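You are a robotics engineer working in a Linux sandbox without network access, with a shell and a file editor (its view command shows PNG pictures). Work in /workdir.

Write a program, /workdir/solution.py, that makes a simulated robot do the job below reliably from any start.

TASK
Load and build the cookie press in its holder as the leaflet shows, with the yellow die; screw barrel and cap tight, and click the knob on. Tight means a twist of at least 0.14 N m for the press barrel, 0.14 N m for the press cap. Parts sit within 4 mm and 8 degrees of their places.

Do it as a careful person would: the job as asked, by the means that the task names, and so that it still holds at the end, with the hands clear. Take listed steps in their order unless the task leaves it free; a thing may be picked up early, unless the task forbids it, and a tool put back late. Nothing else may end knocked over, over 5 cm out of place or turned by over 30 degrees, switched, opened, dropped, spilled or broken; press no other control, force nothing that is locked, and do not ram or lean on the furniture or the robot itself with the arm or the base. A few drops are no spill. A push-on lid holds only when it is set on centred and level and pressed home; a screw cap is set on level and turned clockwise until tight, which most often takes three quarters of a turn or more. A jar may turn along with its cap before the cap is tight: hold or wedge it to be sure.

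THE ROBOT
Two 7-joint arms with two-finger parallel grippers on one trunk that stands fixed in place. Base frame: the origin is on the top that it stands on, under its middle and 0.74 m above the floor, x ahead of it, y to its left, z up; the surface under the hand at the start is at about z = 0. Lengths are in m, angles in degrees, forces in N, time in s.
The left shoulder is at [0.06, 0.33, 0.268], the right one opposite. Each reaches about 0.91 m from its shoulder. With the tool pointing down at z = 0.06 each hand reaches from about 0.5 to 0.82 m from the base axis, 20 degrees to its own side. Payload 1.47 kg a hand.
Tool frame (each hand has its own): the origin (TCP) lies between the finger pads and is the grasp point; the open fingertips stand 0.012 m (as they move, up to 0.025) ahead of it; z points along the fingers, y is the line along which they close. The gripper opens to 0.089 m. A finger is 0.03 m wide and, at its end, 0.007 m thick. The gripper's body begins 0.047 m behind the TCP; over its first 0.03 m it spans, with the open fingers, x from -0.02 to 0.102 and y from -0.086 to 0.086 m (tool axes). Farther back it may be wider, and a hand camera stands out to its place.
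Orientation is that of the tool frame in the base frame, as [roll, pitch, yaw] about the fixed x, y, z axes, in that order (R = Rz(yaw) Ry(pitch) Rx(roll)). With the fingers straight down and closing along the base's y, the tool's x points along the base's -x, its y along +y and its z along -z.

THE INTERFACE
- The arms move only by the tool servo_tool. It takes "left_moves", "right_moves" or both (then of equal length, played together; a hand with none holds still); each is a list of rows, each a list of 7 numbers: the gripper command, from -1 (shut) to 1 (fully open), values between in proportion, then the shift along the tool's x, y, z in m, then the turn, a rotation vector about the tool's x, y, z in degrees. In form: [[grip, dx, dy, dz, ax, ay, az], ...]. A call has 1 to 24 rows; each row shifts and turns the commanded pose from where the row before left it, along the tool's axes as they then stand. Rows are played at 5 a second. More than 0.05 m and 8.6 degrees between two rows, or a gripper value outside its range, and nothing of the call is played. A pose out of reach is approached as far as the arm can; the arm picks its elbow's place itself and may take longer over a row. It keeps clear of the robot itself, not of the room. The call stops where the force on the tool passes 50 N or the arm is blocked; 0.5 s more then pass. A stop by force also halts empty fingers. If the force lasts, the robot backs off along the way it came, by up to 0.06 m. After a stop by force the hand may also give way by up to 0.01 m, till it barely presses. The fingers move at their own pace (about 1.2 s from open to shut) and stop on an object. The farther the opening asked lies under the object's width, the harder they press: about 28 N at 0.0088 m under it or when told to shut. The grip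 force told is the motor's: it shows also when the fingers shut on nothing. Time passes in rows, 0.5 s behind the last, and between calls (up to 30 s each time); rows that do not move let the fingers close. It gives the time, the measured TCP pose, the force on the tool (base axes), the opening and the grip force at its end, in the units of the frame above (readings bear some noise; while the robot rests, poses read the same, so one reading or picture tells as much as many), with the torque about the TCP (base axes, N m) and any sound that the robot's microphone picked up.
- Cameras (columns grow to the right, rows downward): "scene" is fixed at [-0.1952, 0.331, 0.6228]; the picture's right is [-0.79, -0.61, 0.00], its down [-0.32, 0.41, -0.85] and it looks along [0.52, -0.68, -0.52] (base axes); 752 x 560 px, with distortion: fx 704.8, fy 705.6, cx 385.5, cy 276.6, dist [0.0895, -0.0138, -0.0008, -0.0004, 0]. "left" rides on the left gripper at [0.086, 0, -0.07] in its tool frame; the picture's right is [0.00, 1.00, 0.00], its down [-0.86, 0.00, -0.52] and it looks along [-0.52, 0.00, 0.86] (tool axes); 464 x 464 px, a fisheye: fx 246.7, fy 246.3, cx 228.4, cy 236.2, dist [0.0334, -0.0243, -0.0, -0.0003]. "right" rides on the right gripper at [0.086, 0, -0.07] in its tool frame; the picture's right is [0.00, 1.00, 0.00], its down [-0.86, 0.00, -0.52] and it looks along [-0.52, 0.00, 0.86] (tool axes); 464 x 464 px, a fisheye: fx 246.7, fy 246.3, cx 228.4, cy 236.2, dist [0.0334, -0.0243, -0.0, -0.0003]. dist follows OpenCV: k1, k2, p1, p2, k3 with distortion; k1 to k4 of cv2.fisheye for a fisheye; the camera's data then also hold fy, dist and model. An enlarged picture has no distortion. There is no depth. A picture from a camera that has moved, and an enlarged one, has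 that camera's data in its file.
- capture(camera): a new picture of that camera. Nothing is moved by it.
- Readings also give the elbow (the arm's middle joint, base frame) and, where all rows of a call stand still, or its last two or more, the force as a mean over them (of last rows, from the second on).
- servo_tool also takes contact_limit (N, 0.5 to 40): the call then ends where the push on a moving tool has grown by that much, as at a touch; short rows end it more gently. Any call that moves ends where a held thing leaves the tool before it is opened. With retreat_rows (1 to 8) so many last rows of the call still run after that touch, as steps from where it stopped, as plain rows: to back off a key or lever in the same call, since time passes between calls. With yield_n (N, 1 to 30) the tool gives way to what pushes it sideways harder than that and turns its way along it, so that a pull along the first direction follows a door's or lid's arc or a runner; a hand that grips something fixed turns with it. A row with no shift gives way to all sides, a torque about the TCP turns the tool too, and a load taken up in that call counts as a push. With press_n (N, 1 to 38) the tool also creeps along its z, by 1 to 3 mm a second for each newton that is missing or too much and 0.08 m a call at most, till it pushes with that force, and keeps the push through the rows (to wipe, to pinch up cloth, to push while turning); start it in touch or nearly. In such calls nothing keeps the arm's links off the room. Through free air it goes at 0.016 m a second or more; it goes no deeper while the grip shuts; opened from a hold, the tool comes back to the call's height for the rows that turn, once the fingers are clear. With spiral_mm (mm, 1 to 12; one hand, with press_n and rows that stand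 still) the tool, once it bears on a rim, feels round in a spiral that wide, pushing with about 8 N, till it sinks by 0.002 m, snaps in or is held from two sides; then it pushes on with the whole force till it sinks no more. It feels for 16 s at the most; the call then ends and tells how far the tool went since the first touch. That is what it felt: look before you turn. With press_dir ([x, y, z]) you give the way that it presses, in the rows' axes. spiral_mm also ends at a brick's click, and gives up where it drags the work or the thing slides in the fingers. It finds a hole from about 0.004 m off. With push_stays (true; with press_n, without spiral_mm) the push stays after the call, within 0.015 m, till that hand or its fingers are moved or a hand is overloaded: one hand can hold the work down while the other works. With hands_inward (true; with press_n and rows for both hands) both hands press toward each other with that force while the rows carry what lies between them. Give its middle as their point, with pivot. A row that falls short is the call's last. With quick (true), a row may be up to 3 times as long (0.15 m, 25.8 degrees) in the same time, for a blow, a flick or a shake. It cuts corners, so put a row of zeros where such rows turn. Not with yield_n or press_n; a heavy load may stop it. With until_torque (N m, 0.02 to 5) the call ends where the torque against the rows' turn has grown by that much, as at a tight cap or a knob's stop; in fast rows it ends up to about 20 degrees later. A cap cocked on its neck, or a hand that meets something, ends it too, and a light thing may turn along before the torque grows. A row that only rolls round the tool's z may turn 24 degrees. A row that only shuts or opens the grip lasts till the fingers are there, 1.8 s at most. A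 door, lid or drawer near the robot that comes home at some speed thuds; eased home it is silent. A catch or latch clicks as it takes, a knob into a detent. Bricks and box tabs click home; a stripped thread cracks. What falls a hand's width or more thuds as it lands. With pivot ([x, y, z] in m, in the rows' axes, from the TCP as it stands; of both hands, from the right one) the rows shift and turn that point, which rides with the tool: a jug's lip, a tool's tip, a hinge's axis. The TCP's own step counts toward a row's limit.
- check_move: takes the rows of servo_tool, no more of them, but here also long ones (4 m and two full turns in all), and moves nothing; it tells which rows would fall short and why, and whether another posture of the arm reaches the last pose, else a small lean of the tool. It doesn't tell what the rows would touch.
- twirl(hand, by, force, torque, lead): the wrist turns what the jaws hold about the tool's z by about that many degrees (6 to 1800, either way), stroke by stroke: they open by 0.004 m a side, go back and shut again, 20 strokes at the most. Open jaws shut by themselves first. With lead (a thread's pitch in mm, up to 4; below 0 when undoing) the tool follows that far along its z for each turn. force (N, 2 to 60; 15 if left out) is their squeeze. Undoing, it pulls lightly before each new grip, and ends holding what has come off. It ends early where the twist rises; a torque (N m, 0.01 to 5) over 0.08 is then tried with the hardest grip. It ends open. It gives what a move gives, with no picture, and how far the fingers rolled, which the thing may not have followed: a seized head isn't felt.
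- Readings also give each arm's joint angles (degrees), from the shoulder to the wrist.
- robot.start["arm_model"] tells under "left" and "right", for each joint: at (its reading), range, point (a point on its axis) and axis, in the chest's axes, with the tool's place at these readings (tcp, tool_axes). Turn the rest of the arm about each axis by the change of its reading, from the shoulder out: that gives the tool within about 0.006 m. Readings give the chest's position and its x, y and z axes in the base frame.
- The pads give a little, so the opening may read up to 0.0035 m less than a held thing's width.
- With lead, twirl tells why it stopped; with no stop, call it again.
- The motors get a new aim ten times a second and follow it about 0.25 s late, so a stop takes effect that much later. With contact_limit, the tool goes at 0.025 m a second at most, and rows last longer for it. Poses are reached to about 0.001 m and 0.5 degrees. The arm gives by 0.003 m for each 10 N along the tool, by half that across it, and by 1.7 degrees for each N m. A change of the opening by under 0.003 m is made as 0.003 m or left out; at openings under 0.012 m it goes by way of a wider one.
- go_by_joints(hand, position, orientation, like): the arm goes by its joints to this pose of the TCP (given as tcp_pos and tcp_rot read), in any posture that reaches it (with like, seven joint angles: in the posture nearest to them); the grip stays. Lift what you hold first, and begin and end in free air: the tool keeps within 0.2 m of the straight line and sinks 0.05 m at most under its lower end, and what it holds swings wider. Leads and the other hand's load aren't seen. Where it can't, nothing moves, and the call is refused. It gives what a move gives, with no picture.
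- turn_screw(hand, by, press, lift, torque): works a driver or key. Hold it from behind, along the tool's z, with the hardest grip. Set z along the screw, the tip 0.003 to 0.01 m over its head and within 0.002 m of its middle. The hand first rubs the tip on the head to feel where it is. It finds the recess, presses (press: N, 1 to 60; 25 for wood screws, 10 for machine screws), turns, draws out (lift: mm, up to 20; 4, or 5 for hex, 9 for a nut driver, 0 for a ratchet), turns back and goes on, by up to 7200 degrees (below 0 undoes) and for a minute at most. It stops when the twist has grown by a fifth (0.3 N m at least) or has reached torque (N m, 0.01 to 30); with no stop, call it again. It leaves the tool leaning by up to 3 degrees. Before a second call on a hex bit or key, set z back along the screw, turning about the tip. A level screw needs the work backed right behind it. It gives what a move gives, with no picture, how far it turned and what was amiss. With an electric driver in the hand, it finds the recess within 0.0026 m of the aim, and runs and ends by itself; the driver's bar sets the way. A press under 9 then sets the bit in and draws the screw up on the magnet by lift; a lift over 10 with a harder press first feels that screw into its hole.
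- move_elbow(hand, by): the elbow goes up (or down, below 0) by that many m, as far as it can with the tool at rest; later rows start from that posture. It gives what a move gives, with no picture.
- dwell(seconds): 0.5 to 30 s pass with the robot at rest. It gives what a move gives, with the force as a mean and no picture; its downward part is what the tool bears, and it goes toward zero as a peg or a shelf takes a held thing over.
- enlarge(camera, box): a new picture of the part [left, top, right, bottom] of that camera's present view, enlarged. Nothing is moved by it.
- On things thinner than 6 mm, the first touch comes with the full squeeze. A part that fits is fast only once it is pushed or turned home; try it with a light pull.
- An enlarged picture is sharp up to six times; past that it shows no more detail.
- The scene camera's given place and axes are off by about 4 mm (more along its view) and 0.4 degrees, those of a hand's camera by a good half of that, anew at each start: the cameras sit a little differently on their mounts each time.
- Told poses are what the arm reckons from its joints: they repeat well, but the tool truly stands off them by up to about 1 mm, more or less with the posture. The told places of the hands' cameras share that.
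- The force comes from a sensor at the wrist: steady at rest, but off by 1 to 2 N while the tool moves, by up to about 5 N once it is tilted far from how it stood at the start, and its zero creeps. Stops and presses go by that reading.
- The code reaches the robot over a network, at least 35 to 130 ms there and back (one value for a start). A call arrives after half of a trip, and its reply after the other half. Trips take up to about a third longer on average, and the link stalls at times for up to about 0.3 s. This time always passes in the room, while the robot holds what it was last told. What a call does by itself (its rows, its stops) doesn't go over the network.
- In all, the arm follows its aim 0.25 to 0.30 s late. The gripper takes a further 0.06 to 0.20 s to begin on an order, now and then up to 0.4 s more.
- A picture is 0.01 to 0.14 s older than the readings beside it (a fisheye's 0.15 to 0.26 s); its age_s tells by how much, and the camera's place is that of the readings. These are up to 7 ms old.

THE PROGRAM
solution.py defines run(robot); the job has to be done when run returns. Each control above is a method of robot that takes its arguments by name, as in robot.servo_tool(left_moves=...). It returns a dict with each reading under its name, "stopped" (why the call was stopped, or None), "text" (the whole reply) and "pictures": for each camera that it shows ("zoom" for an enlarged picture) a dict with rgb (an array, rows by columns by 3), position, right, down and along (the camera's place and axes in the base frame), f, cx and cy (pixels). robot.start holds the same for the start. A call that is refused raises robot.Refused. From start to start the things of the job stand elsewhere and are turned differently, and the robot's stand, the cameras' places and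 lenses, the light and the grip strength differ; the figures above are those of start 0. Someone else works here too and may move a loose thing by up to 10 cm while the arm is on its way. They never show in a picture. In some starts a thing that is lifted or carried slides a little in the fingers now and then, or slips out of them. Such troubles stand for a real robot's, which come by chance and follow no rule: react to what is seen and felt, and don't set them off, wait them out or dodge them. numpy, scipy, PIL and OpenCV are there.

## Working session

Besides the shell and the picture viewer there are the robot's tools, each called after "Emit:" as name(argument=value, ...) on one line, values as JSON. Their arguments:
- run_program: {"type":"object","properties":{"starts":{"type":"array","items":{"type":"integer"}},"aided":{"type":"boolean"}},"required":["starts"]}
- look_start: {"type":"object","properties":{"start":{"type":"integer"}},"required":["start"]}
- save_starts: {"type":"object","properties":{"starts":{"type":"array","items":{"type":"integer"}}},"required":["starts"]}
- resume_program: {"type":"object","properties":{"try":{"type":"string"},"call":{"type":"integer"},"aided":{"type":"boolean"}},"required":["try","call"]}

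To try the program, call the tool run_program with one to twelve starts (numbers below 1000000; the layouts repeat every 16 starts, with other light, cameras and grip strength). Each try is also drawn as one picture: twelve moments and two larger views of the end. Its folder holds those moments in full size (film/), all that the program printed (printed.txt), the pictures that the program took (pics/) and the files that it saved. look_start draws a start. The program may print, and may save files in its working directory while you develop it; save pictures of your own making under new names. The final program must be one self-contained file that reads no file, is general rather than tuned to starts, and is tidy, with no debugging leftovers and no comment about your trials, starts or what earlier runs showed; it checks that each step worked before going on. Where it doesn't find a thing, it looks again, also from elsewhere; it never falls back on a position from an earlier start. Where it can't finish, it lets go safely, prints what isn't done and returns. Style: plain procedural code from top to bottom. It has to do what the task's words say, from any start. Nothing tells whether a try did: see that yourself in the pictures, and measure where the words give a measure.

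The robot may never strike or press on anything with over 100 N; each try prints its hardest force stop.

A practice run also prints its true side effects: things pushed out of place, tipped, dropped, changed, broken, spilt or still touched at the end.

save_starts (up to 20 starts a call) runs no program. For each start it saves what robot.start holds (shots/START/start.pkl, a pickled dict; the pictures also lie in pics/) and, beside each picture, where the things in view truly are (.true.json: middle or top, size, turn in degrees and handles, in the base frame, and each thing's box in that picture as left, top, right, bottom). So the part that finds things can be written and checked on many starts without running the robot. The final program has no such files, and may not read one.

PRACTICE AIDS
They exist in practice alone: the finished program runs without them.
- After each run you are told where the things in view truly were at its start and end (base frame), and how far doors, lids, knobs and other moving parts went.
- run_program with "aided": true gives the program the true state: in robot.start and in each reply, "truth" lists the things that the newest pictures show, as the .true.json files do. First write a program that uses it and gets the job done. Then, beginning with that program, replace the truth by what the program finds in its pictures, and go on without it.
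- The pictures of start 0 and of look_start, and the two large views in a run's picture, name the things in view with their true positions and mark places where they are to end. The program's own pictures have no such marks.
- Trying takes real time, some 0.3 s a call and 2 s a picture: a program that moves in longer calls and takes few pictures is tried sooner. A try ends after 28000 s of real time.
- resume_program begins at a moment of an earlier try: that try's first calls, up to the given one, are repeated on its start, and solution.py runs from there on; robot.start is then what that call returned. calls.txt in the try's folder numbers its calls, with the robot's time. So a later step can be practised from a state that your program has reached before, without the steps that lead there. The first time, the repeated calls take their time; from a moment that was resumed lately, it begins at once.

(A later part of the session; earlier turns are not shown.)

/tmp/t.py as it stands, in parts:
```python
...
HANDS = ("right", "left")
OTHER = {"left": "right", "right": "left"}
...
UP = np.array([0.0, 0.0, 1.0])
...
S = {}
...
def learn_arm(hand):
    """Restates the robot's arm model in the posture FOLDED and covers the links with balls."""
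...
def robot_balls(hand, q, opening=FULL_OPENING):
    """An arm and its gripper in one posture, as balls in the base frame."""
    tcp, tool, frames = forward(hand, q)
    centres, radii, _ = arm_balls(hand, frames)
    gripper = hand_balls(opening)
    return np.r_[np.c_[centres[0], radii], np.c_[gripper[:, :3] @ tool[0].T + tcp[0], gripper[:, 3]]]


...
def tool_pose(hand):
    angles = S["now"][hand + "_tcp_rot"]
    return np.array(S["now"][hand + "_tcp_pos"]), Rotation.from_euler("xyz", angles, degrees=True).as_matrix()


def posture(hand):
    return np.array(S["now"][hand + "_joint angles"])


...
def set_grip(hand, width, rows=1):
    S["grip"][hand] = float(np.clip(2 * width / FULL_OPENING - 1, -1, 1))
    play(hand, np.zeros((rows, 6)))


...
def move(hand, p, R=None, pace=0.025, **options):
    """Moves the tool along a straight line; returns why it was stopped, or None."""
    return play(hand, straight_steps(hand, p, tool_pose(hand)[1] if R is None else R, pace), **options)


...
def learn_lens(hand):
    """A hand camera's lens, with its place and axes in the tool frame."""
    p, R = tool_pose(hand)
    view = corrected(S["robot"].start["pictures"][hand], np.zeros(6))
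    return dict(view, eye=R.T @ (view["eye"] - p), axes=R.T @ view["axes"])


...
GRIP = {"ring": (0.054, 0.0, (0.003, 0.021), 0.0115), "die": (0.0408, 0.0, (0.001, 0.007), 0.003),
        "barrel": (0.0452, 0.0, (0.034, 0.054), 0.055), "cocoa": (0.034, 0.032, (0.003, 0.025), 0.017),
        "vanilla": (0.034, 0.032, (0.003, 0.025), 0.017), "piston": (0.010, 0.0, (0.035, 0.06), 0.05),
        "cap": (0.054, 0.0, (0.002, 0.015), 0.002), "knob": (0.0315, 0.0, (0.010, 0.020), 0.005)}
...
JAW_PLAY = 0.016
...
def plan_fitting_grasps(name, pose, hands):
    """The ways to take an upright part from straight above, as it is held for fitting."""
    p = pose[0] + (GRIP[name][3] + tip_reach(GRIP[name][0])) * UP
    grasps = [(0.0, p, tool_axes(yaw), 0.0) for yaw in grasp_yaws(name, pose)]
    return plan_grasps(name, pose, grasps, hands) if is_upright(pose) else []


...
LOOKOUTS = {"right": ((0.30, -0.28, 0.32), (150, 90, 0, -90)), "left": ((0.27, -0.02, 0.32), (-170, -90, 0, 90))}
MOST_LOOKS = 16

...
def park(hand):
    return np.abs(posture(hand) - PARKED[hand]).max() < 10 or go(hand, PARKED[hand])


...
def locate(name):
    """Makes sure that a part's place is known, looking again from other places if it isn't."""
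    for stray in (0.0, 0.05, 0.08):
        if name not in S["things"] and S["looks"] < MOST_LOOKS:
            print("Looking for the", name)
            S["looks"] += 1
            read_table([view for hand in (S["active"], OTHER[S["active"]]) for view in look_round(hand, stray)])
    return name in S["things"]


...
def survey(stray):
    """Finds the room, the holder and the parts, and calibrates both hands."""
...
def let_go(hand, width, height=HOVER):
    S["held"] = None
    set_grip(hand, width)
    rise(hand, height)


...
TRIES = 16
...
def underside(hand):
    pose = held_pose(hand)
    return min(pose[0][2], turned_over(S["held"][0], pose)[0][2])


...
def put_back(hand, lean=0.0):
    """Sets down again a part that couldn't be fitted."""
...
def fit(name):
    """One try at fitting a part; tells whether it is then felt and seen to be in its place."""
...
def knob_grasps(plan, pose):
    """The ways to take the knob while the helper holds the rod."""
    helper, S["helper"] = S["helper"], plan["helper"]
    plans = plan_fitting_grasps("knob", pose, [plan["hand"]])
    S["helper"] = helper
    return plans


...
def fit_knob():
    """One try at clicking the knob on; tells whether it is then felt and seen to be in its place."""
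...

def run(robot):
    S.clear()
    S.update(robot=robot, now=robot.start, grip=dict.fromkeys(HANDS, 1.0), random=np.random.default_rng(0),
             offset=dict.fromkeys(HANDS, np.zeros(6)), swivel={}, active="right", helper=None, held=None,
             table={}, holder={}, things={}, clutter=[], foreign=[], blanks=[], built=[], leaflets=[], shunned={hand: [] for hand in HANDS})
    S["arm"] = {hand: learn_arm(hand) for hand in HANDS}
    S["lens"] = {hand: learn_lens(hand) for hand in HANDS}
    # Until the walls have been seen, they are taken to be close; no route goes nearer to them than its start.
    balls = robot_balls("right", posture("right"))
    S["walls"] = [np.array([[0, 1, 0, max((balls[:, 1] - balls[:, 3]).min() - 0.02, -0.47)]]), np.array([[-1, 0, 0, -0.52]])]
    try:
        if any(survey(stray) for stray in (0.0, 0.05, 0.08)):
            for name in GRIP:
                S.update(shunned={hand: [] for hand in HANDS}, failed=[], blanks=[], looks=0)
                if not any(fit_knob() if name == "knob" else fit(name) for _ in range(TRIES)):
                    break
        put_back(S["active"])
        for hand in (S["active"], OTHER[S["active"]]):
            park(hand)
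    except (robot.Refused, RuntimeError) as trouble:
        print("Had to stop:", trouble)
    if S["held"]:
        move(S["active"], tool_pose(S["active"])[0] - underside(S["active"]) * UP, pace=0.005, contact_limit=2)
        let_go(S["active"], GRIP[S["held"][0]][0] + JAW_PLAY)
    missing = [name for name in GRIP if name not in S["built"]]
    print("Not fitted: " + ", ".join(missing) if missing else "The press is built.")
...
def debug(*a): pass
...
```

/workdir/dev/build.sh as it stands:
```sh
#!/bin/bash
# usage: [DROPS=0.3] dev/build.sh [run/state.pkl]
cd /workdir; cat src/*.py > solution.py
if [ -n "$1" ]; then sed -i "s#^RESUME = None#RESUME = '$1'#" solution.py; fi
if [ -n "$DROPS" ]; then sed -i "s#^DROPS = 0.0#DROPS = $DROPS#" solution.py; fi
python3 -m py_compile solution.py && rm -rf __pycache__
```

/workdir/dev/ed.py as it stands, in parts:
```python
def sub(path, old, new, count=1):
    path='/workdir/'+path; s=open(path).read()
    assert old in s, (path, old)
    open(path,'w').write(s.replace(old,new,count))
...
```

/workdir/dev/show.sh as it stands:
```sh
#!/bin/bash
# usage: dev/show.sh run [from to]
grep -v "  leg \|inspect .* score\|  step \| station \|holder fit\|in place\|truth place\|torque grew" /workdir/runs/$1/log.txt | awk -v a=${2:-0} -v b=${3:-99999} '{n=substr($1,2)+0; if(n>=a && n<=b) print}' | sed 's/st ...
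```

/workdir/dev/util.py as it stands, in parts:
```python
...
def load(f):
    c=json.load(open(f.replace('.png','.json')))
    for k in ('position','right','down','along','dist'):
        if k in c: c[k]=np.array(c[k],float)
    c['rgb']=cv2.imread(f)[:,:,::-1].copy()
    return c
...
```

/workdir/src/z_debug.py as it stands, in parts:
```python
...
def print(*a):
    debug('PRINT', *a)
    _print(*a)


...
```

```bash
cd /workdir; python3 - <<'EOF'
exec(open('/workdir/dev/ed.py').read())
sub('src/i_build.py','''    """The ways to take the knob while the helper holds the rod."""
    helper, S["helper"] = S["helper"], plan["helper"]
    plans = plan_fitting_grasps("knob", pose, [plan["hand"]])
    S["helper"] = helper
    return plans
''','''    """The ways to take the knob while the helper holds the rod, without a wide swing of the arm."""
    helper, S["helper"] = S["helper"], plan["helper"]
    grasps = plan_fitting_grasps("knob", pose, [plan["hand"]])
    S["helper"] = helper
    return [grasp for grasp in grasps if np.abs(grasp["q"] - plan["q"])[:6].max() < 80]
''')
sub('src/h_hold.py','for stray in (0.0, 0.05, 0.08):\n        if name not in','for stray in (0.0, 0.06, 0.12):\n        if name not in')
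s=open('src/i_build.py').read()
a=s.index('def run(robot):')
s=s[:a]+'''def take_stock(robot):
    """Starts the program's knowledge from the robot's own data."""
    S.clear()
    S.update(robot=robot, now=robot.start, random=np.random.default_rng(0),
             grip=dict.fromkeys(HANDS, 1.0), active="right", held=None, helper=None, shunned={hand: [] for hand in HANDS},
             offset=dict.fromkeys(HANDS, np.zeros(6)), swivel={}, table={},
             holder={}, things={}, built=[], clutter=[], foreign=[], blanks=[], leaflets=[])
    S["arm"] = {hand: learn_arm(hand) for hand in HANDS}
    S["lens"] = {hand: learn_lens(hand) for hand in HANDS}
    # Until the walls have been seen, they are taken to be close; no route goes nearer to them than its start.
    balls = robot_balls("right", posture("right"))
    side = max((balls[:, 1] - balls[:, 3]).min() - 0.02, -0.47)
    S["walls"] = [np.array([[0, 1, 0, side]]), np.array([[-1, 0, 0, -0.52]])]


def build_press():
    """Fits the parts in their order, as far as it gets, and takes the hands out of the way."""
    if any(survey(stray) for stray in STRAYS):
        for name in GRIP:
            S.update(shunned={hand: [] for hand in HANDS}, failed=[], blanks=[], looks=0)
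            if not any(fit_knob() if name == "knob" else fit(name) for _ in range(TRIES)):
                break
    put_back(S["active"])
    for hand in (S["active"], OTHER[S["active"]]):
        park(hand)


def let_go_safely():
    """Lowers whatever is still held till it rests, and opens the jaws."""
    hand = S["active"]
    if S["held"]:
        move(hand, tool_pose(hand)[0] - underside(hand) * UP, pace=0.005, contact_limit=2)
        let_go(hand, GRIP[S["held"][0]][0] + JAW_PLAY)
    if S["helper"] is not None:
        set_grip(hand, 0.03)
        set_grip(OTHER[hand], 0.03)


def run(robot):
    take_stock(robot)
    try:
        build_press()
    except Exception as trouble:
        debug('TROUBLE', __import__('traceback').format_exc())  # DEBUG
        print("Had to stop:", trouble)
    let_go_safely()
    missing = [name for name in GRIP if name not in S["built"]]
    print("Not fitted: " + ", ".join(missing) if missing else "The press is built.")
'''
open('src/i_build.py','w').write(s)
sub('src/h_hold.py','for stray in (0.0, 0.06, 0.12):','for stray in STRAYS:')
sub('src/h_hold.py','MOST_LOOKS = 16','''# How far from those places the first, second and third look may be taken.
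STRAYS = (0.0, 0.06, 0.12)
MOST_LOOKS = 16''')
EOF
cat src/[a-i]_*.py dev/t4.py > /tmp/t.py; python3 /tmp/t.py; ls shots; dev/build.sh 043_start0/s449_cocoa.pkl
```

```text
16 clutter 23:  RING[r12 l30>30 w70] die r13 BARREL[r12 l38>-52 w61] cocoa l10 vanilla r13 piston r13 cap r13 KNOB[r17 l30>30 w48] 2.0s
17 clutter 19:  ring r12 die r13 BARREL[r23 l-0>0 w61] COCOA[r16 l22>22 w50] vanilla l10 PISTON[r17 l22>22 w26] cap r13 knob r14 2.9s
18 clutter 23:  RING[r16 l22>22 w70] die r13 BARREL[r14 l-45>45 w61] cocoa r13 vanilla r13 PISTON[r12 l30>30 w26] cap r9 knob r13 2.1s
19 clutter 21:  ring r13 die r13 BARREL[r23 l-0>0 w61] COCOA[r17 l22>22 w50] vanilla r13 piston r13 cap r13 KNOB[r18 l22>22 w48] 2.9s
20 clutter 18:  ring l12 die r13 BARREL[r18 l-0>0 w61] cocoa r13 vanilla r13 piston r13 CAP[r8 l38>38 w70] knob r14 2.2s
21 clutter 19:  ring r12 DIE[r9 l30>30 w57] BARREL[r13 l-45>45 w61] cocoa r13 vanilla r13 piston r13 cap r13 knob r14 1.5s
22 clutter 21:  ring r14 die r14 BARREL[r22 l-0>0 w61] cocoa l7 VANILLA[r14 l30>30 w50] piston r12 cap r13 knob r14 3.1s
23 clutter 24:  RING[r16 l22>22 w70] die l1 BARREL[r6 l-0>0 w52] cocoa r14 vanilla r13 piston r13 cap r12 KNOB[r19 l22>22 w48] 2.6s
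24 clutter 19:  ring r11 die r13 BARREL[r14 l-45>45 w61] cocoa r13 vanilla r13 piston l9 cap r3 KNOB[r17 l15>15 w48] 2.0s
25 clutter 18:  ring r14 die r13 barrel r14 cocoa r13 vanilla r12 piston r13 cap r13 knob r13 0.9s
26 clutter 20:  ring r8 die l4 BARREL[r2 l-38>52 w61] cocoa l5 vanilla r12 piston r12 cap r7 knob l10 1.6s
27 clutter 18:  ring l10 die r13 BARREL[r23 l-0>0 w61] cocoa r13 VANILLA[r17 l22>22 w50] piston r13 cap r13 KNOB[r19 l22>22 w48] 3.9s
30 clutter 21:  ring l10 die r12 BARREL[r8 l-0>0 w52] cocoa r12 VANILLA[r15 l22>22 w50] piston r14 cap r12 knob l7 2.3s
31 clutter 19:  RING[r15 l22>22 w70] die r14 BARREL[r0 l30>-60 w61] cocoa r13 VANILLA[r17 l22>22 w50] piston r13 cap r13 KNOB[r-10 l-68>-68 w38] 4.0s
0
1
10
11
12
13
14
15
2
3
4
5
6
7
8
9
```

```bash
cd /workdir; ls shots/0 shots/0/pics; python3 - <<'EOF'
import json
d=json.load(open('/workdir/shots/0/pics/000_scene.true.json'))
print(type(d)); 
for t in (d if isinstance(d,list) else d.get('things',d)): print(str(t)[:230])
EOF
```

```text
shots/0:
pics
start.pkl

shots/0/pics:
000_left.json
000_left.png
000_left.true.json
000_right.json
000_right.png
000_right.true.json
000_scene.json
000_scene.png
000_scene.true.json
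<class 'dict'>
{'name': 'press ring', 'centre': [0.185, -0.293, 0.011], 'size': [0.062, 0.054, 0.022], 'yaw': -126.0, 'tilt': 0, 'foot_top_z': [0.0, 0.022], 'box': [417, 361, 462, 403]}
{'name': 'press die', 'centre': [0.368, -0.064, 0.004], 'size': [0.04, 0.04, 0.008], 'yaw': 123.0, 'tilt': 0, 'foot_top_z': [0.0, 0.008], 'box': [196, 411, 231, 438]}
{'name': 'cocoa dough', 'centre': [0.19, -0.15, 0.014], 'size': [0.035, 0.035, 0.028], 'yaw': -85.0, 'tilt': 0, 'foot_top_z': [0.0, 0.028], 'box': [354, 422, 384, 459]}
{'name': 'vanilla dough', 'centre': [0.412, -0.24, 0.014], 'size': [0.035, 0.035, 0.028], 'yaw': -43.0, 'tilt': 0, 'foot_top_z': [0.0, 0.028], 'box': [274, 323, 301, 352]}
{'name': 'press piston', 'centre': [0.399, -0.316, 0.035], 'size': [0.037, 0.037, 0.07], 'yaw': -55.0, 'tilt': 0, 'foot_top_z': [0.0, 0.07], 'box': [317, 284, 342, 330]}
{'name': 'press barrel', 'centre': [0.457, 0.0, 0.022], 'size': [0.045, 0.045, 0.088], 'yaw': 82.0, 'tilt': 90, 'foot_top_z': [0.0, 0.045], 'box': [76, 379, 165, 447]}
{'name': 'press cap', 'centre': [0.436, -0.16, 0.008], 'size': [0.054, 0.054, 0.016], 'yaw': 4.0, 'tilt': 0, 'foot_top_z': [0.0, 0.016], 'box': [213, 346, 255, 380]}
{'name': 'press knob', 'centre': [0.142, -0.44, 0.012], 'size': [0.032, 0.032, 0.024], 'yaw': -118.0, 'tilt': 0, 'foot_top_z': [0.0, 0.024]}
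{'name': 'press die', 'centre': [0.343, 0.01, 0.004], 'size': [0.04, 0.04, 0.008], 'yaw': -90.0, 'tilt': 0, 'foot_top_z': [0.0, 0.008], 'box': [158, 454, 197, 486]}
{'name': 'press die', 'centre': [0.258, 0.01, 0.004], 'size': [0.04, 0.04, 0.008], 'yaw': -90.0, 'tilt': 0, 'foot_top_z': [0.0, 0.008], 'box': [208, 489, 248, 524]}
{'name': 'leaflet', 'centre': [0.625, -0.188, 0.133], 'size': [0.42, 0.193, 0.265], 'yaw': -90.0, 'tilt': 0, 'foot_top_z': [0.0, 0.265], 'box': [-3, 98, 303, 412]}
{'name': 'round mould cup', 'centre': [0.408, 0.145, 0.015], 'size': [0.036, 0.036, 0.03], 'yaw': -90.0, 'tilt': 0, 'foot_top_z': [0.0, 0.03]}
{'name': 'hexagon mould cup', 'centre': [0.328, 0.145, 0.015], 'size': [0.037, 0.043, 0.03], 'yaw': -106.0, 'tilt': 0, 'foot_top_z': [0.0, 0.03]}
{'name': 'square mould cup', 'centre': [0.248, 0.153, 0.015], 'size': [0.037, 0.037, 0.03], 'yaw': -98.0, 'tilt': 0, 'foot_top_z': [0.0, 0.03]}
{'name': 'mould button', 'centre': [0.438, 0.23, 0.008], 'size': [0.024, 0.024, 0.016], 'yaw': -90.0, 'tilt': 0, 'foot_top_z': [0.0, 0.016]}
{'name': 'mould button', 'centre': [0.243, 0.212, 0.008], 'size': [0.024, 0.024, 0.016], 'yaw': -90.0, 'tilt': 0, 'foot_top_z': [0.0, 0.016]}
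```

Emit:
resume_program(try="043_start0", call=449, aided=true)

```text
start 0: the program ran to its end; ended at 1295 s after 401 calls; force stops 0; side effects: none; picture: runs/044_start0/film.png
truly, at the start (base frame, m): press ring middle [0.185, -0.293, 0.011], turned -126.0 degrees; press die middle [0.368, -0.064, 0.004], turned 123.0 degrees; cocoa dough middle [0.19, -0.15, 0.014], turned -85.0 degrees; vanilla dough middle [0.412, -0.24, 0.014], turned -43.0 degrees; press piston middle [0.399, -0.316, 0.035], turned -55.0 degrees; press barrel middle [0.457, 0.0, 0.022], turned 82.0 degrees; press cap middle [0.436, -0.16, 0.008], turned 4.0 degrees; press knob middle [0.142, -0.44, 0.012], turned -118.0 degrees; press die middle [0.343, 0.01, 0.004], turned -90.0 degrees; press die middle [0.258, 0.01, 0.004], turned -90.0 degrees; leaflet middle [0.625, -0.188, 0.133], turned -90.0 degrees; round mould cup middle [0.408, 0.145, 0.015], turned -90.0 degrees; hexagon mould cup middle [0.328, 0.145, 0.015], turned -106.0 degrees; square mould cup middle [0.248, 0.153, 0.015], turned -98.0 degrees; mould button middle [0.438, 0.23, 0.008], turned -90.0 degrees; mould button middle [0.243, 0.212, 0.008], turned -90.0 degrees
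truly, at the end (base frame, m): press ring middle [0.328, -0.19, 0.023], turned -31.0 degrees; press die middle [0.328, -0.19, 0.02], turned 56.0 degrees; cocoa dough middle [0.328, -0.188, 0.038], turned -1.0 degrees; vanilla dough middle [0.33, -0.189, 0.066], turned -47.0 degrees; press piston middle [0.329, -0.19, 0.115], turned -26.0 degrees; press barrel middle [0.328, -0.19, 0.069], turned 61.0 degrees; press cap middle [0.328, -0.19, 0.111], turned 4.0 degrees; press knob middle [0.329, -0.19, 0.152], turned -51.0 degrees; leaflet middle [0.622, 0.34, 0.133], turned -90.0 degrees; mould button middle [0.438, 0.23, 0.008], turned -90.0 degrees; mould spring middle [0.243, 0.33, 0.01], turned -90.0 degrees; mould button middle [0.243, 0.27, 0.008], turned -90.0 degrees; round mould cup middle [0.408, 0.145, 0.015], turned -90.0 degrees; hexagon mould cup middle [0.328, 0.145, 0.015], turned -106.0 degrees; mould button middle [0.243, 0.212, 0.008], turned -90.0 degrees; square stamp middle [0.408, 0.527, 0.032], turned -81.0 degrees
Looking for the cocoa
Drawing the cocoa into the open
Looking for the cocoa
Drawing the cocoa into the open
Looking for the cocoa
The press is built.
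```

```bash
cd /workdir; W=170 dev/show.sh 044_start0 449 640 | uniq -f1 | head -50; grep -n "^RESUME\|^DROPS" solution.py
```

```text
[449] ==== cocoa 675.2
[449] PRINT Looking for the cocoa
[473] things cap 437 -162 1; vanilla 413 -242 1; piston 401 -317 1; knob 144 -440 1; cocoa 61 -23 1;
[473] PRINT Drawing the cocoa into the open
[477]    truth inspect cocoa error [-3.4 -3.7 -3. ] tilt 90 yaw 126.0 
[479] dragged -17.3 l [0.1184, -0.0387, 0.0315] yaw 164.7 F [-2.1, 3.2, -0.7] Tz 0.32 w 0.0 21.9  
[480] PRINT Looking for the cocoa
[504] things cap 437 -162 1; vanilla 413 -242 1; piston 401 -317 1; knob 144 -440 1; cocoa 65 -4 0;
[504] PRINT Drawing the cocoa into the open
[513]    truth inspect cocoa error [-1.6 -3.   0.5] tilt 90 yaw 128.0 
[516] dragged -8.3 l [0.1217, -0.0045, 0.0475] yaw 178.9 F [-2.0, 1.5, 4.0] Tz 0.36 w 0.0 20.5  
[517] PRINT Looking for the cocoa
[541] things cap 437 -162 1; vanilla 413 -242 1; piston 401 -317 1; knob 144 -440 1; cocoa 102 1 1;
[541] pick cocoa right lean -53 [  56.    6.   -1.  135.   41.   79. -149.]
[545]    truth inspect cocoa error [ 1.5 -0.7  0.5] tilt 90 yaw 128.0 
[545] pick cocoa right lean -53 [  66.   21.   -0.  112.   21.   96. -161.]
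[548]    truth inspect cocoa error [ 1.4 -0.5  0.5] tilt 90 yaw 128.0 
[559] gripped r [0.1158, 0.012, 0.0301] yaw -141.6 F [1.4, 1.1, -0.3] Tz -0.03 w 0.032 1.5  
[565]    truth hold cocoa error [0.5 0.3 0.4] tilt 0 yaw -47.0 true slide [-0.1 -0.2  0.6]
[567] STOPPED servo_tool STOP16held thing left the tool; the commanded pose is now the measured one
[567] set down -1.3 r [0.2165, -0.1779, 0.0294] yaw 59.8 F [0.9, 1.3, -0.5] Tz -0.05 w 0.032 1.5 STOP16held 
[569] pick cocoa left lean -0 [ 47.  21.  30. 107. -12.  55.   7.]
[577]    truth inspect cocoa error [ 1.3 -0.1  0. ] tilt 0 yaw -47.0 
[588] gripped l [0.2103, -0.1907, 0.0415] yaw -75.4 F [0.5, 0.7, 0.2] Tz 0.0 w 0.0324 1.8  
[592]    truth hold cocoa error [ 0.4 -1.  -0.1] tilt 0 yaw -2.0 true slide [-0.8 -0.7 -0.1]
[598] lowered cocoa to 98.2 l [0.3288, -0.1901, 0.1396] yaw -30.1 F [0.4, 0.3, -0.3] Tz 0.0 w 0.0324 1.5  
[603] ==== vanilla 929.9
[603] pick vanilla left lean -0 [58. 46. -0. 63.  0. 71. 28.]
[607]    truth inspect vanilla error [ 0.6 -1.   0. ] tilt 0 yaw -43.0 
[618] gripped l [0.4128, -0.2409, 0.0412] yaw -30.0 F [0.4, 0.0, 0.3] Tz 0.0 w 0.0324 1.4  
[622]    truth hold vanilla error [ 0.6 -0.1 -1. ] tilt 0 yaw -43.0 true slide [-0.6  0.2 -1. ]
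[628] lowered vanilla to 98.5 l [0.3292, -0.1908, 0.1399] yaw -30.0 F [0.5, 0.0, -0.4] Tz 0.0 w 0.0324 1.5  
[633] ==== piston 967.7
[633] pick piston right lean -0 [  2. -22.  -0. 147.   0.  55.   2.]
1941:RESUME = '043_start0/s449_cocoa.pkl'
1942:DROPS = 0.0
```

View /workdir/runs/044_start0/film.png

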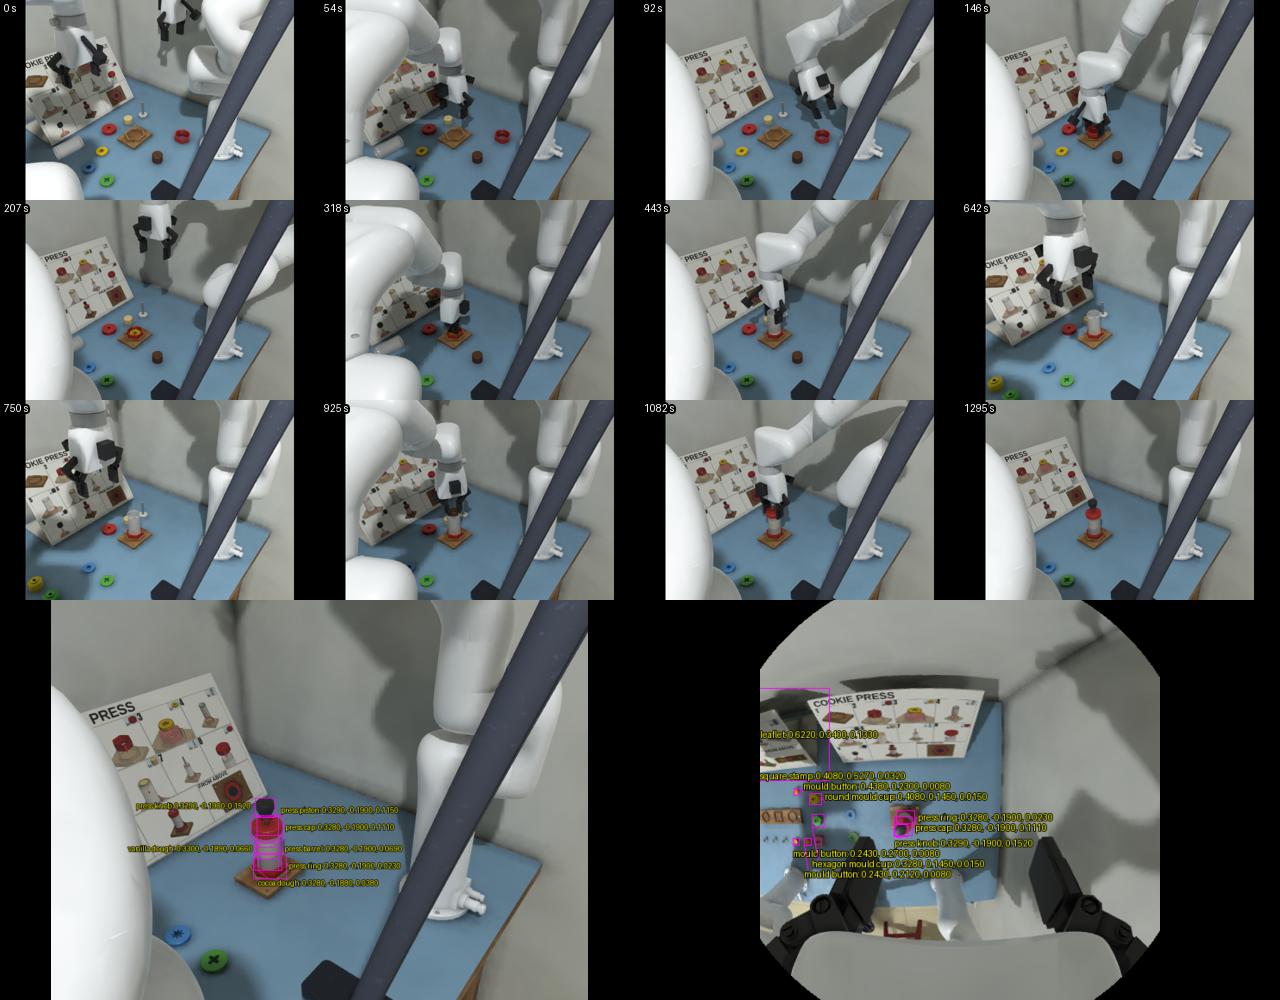

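```bash
cd /workdir; DROPS=0.2 dev/build.sh; grep -n "^RESUME\|^DROPS" solution.py
```

```text
1941:RESUME = None
1942:DROPS = 0.2
```

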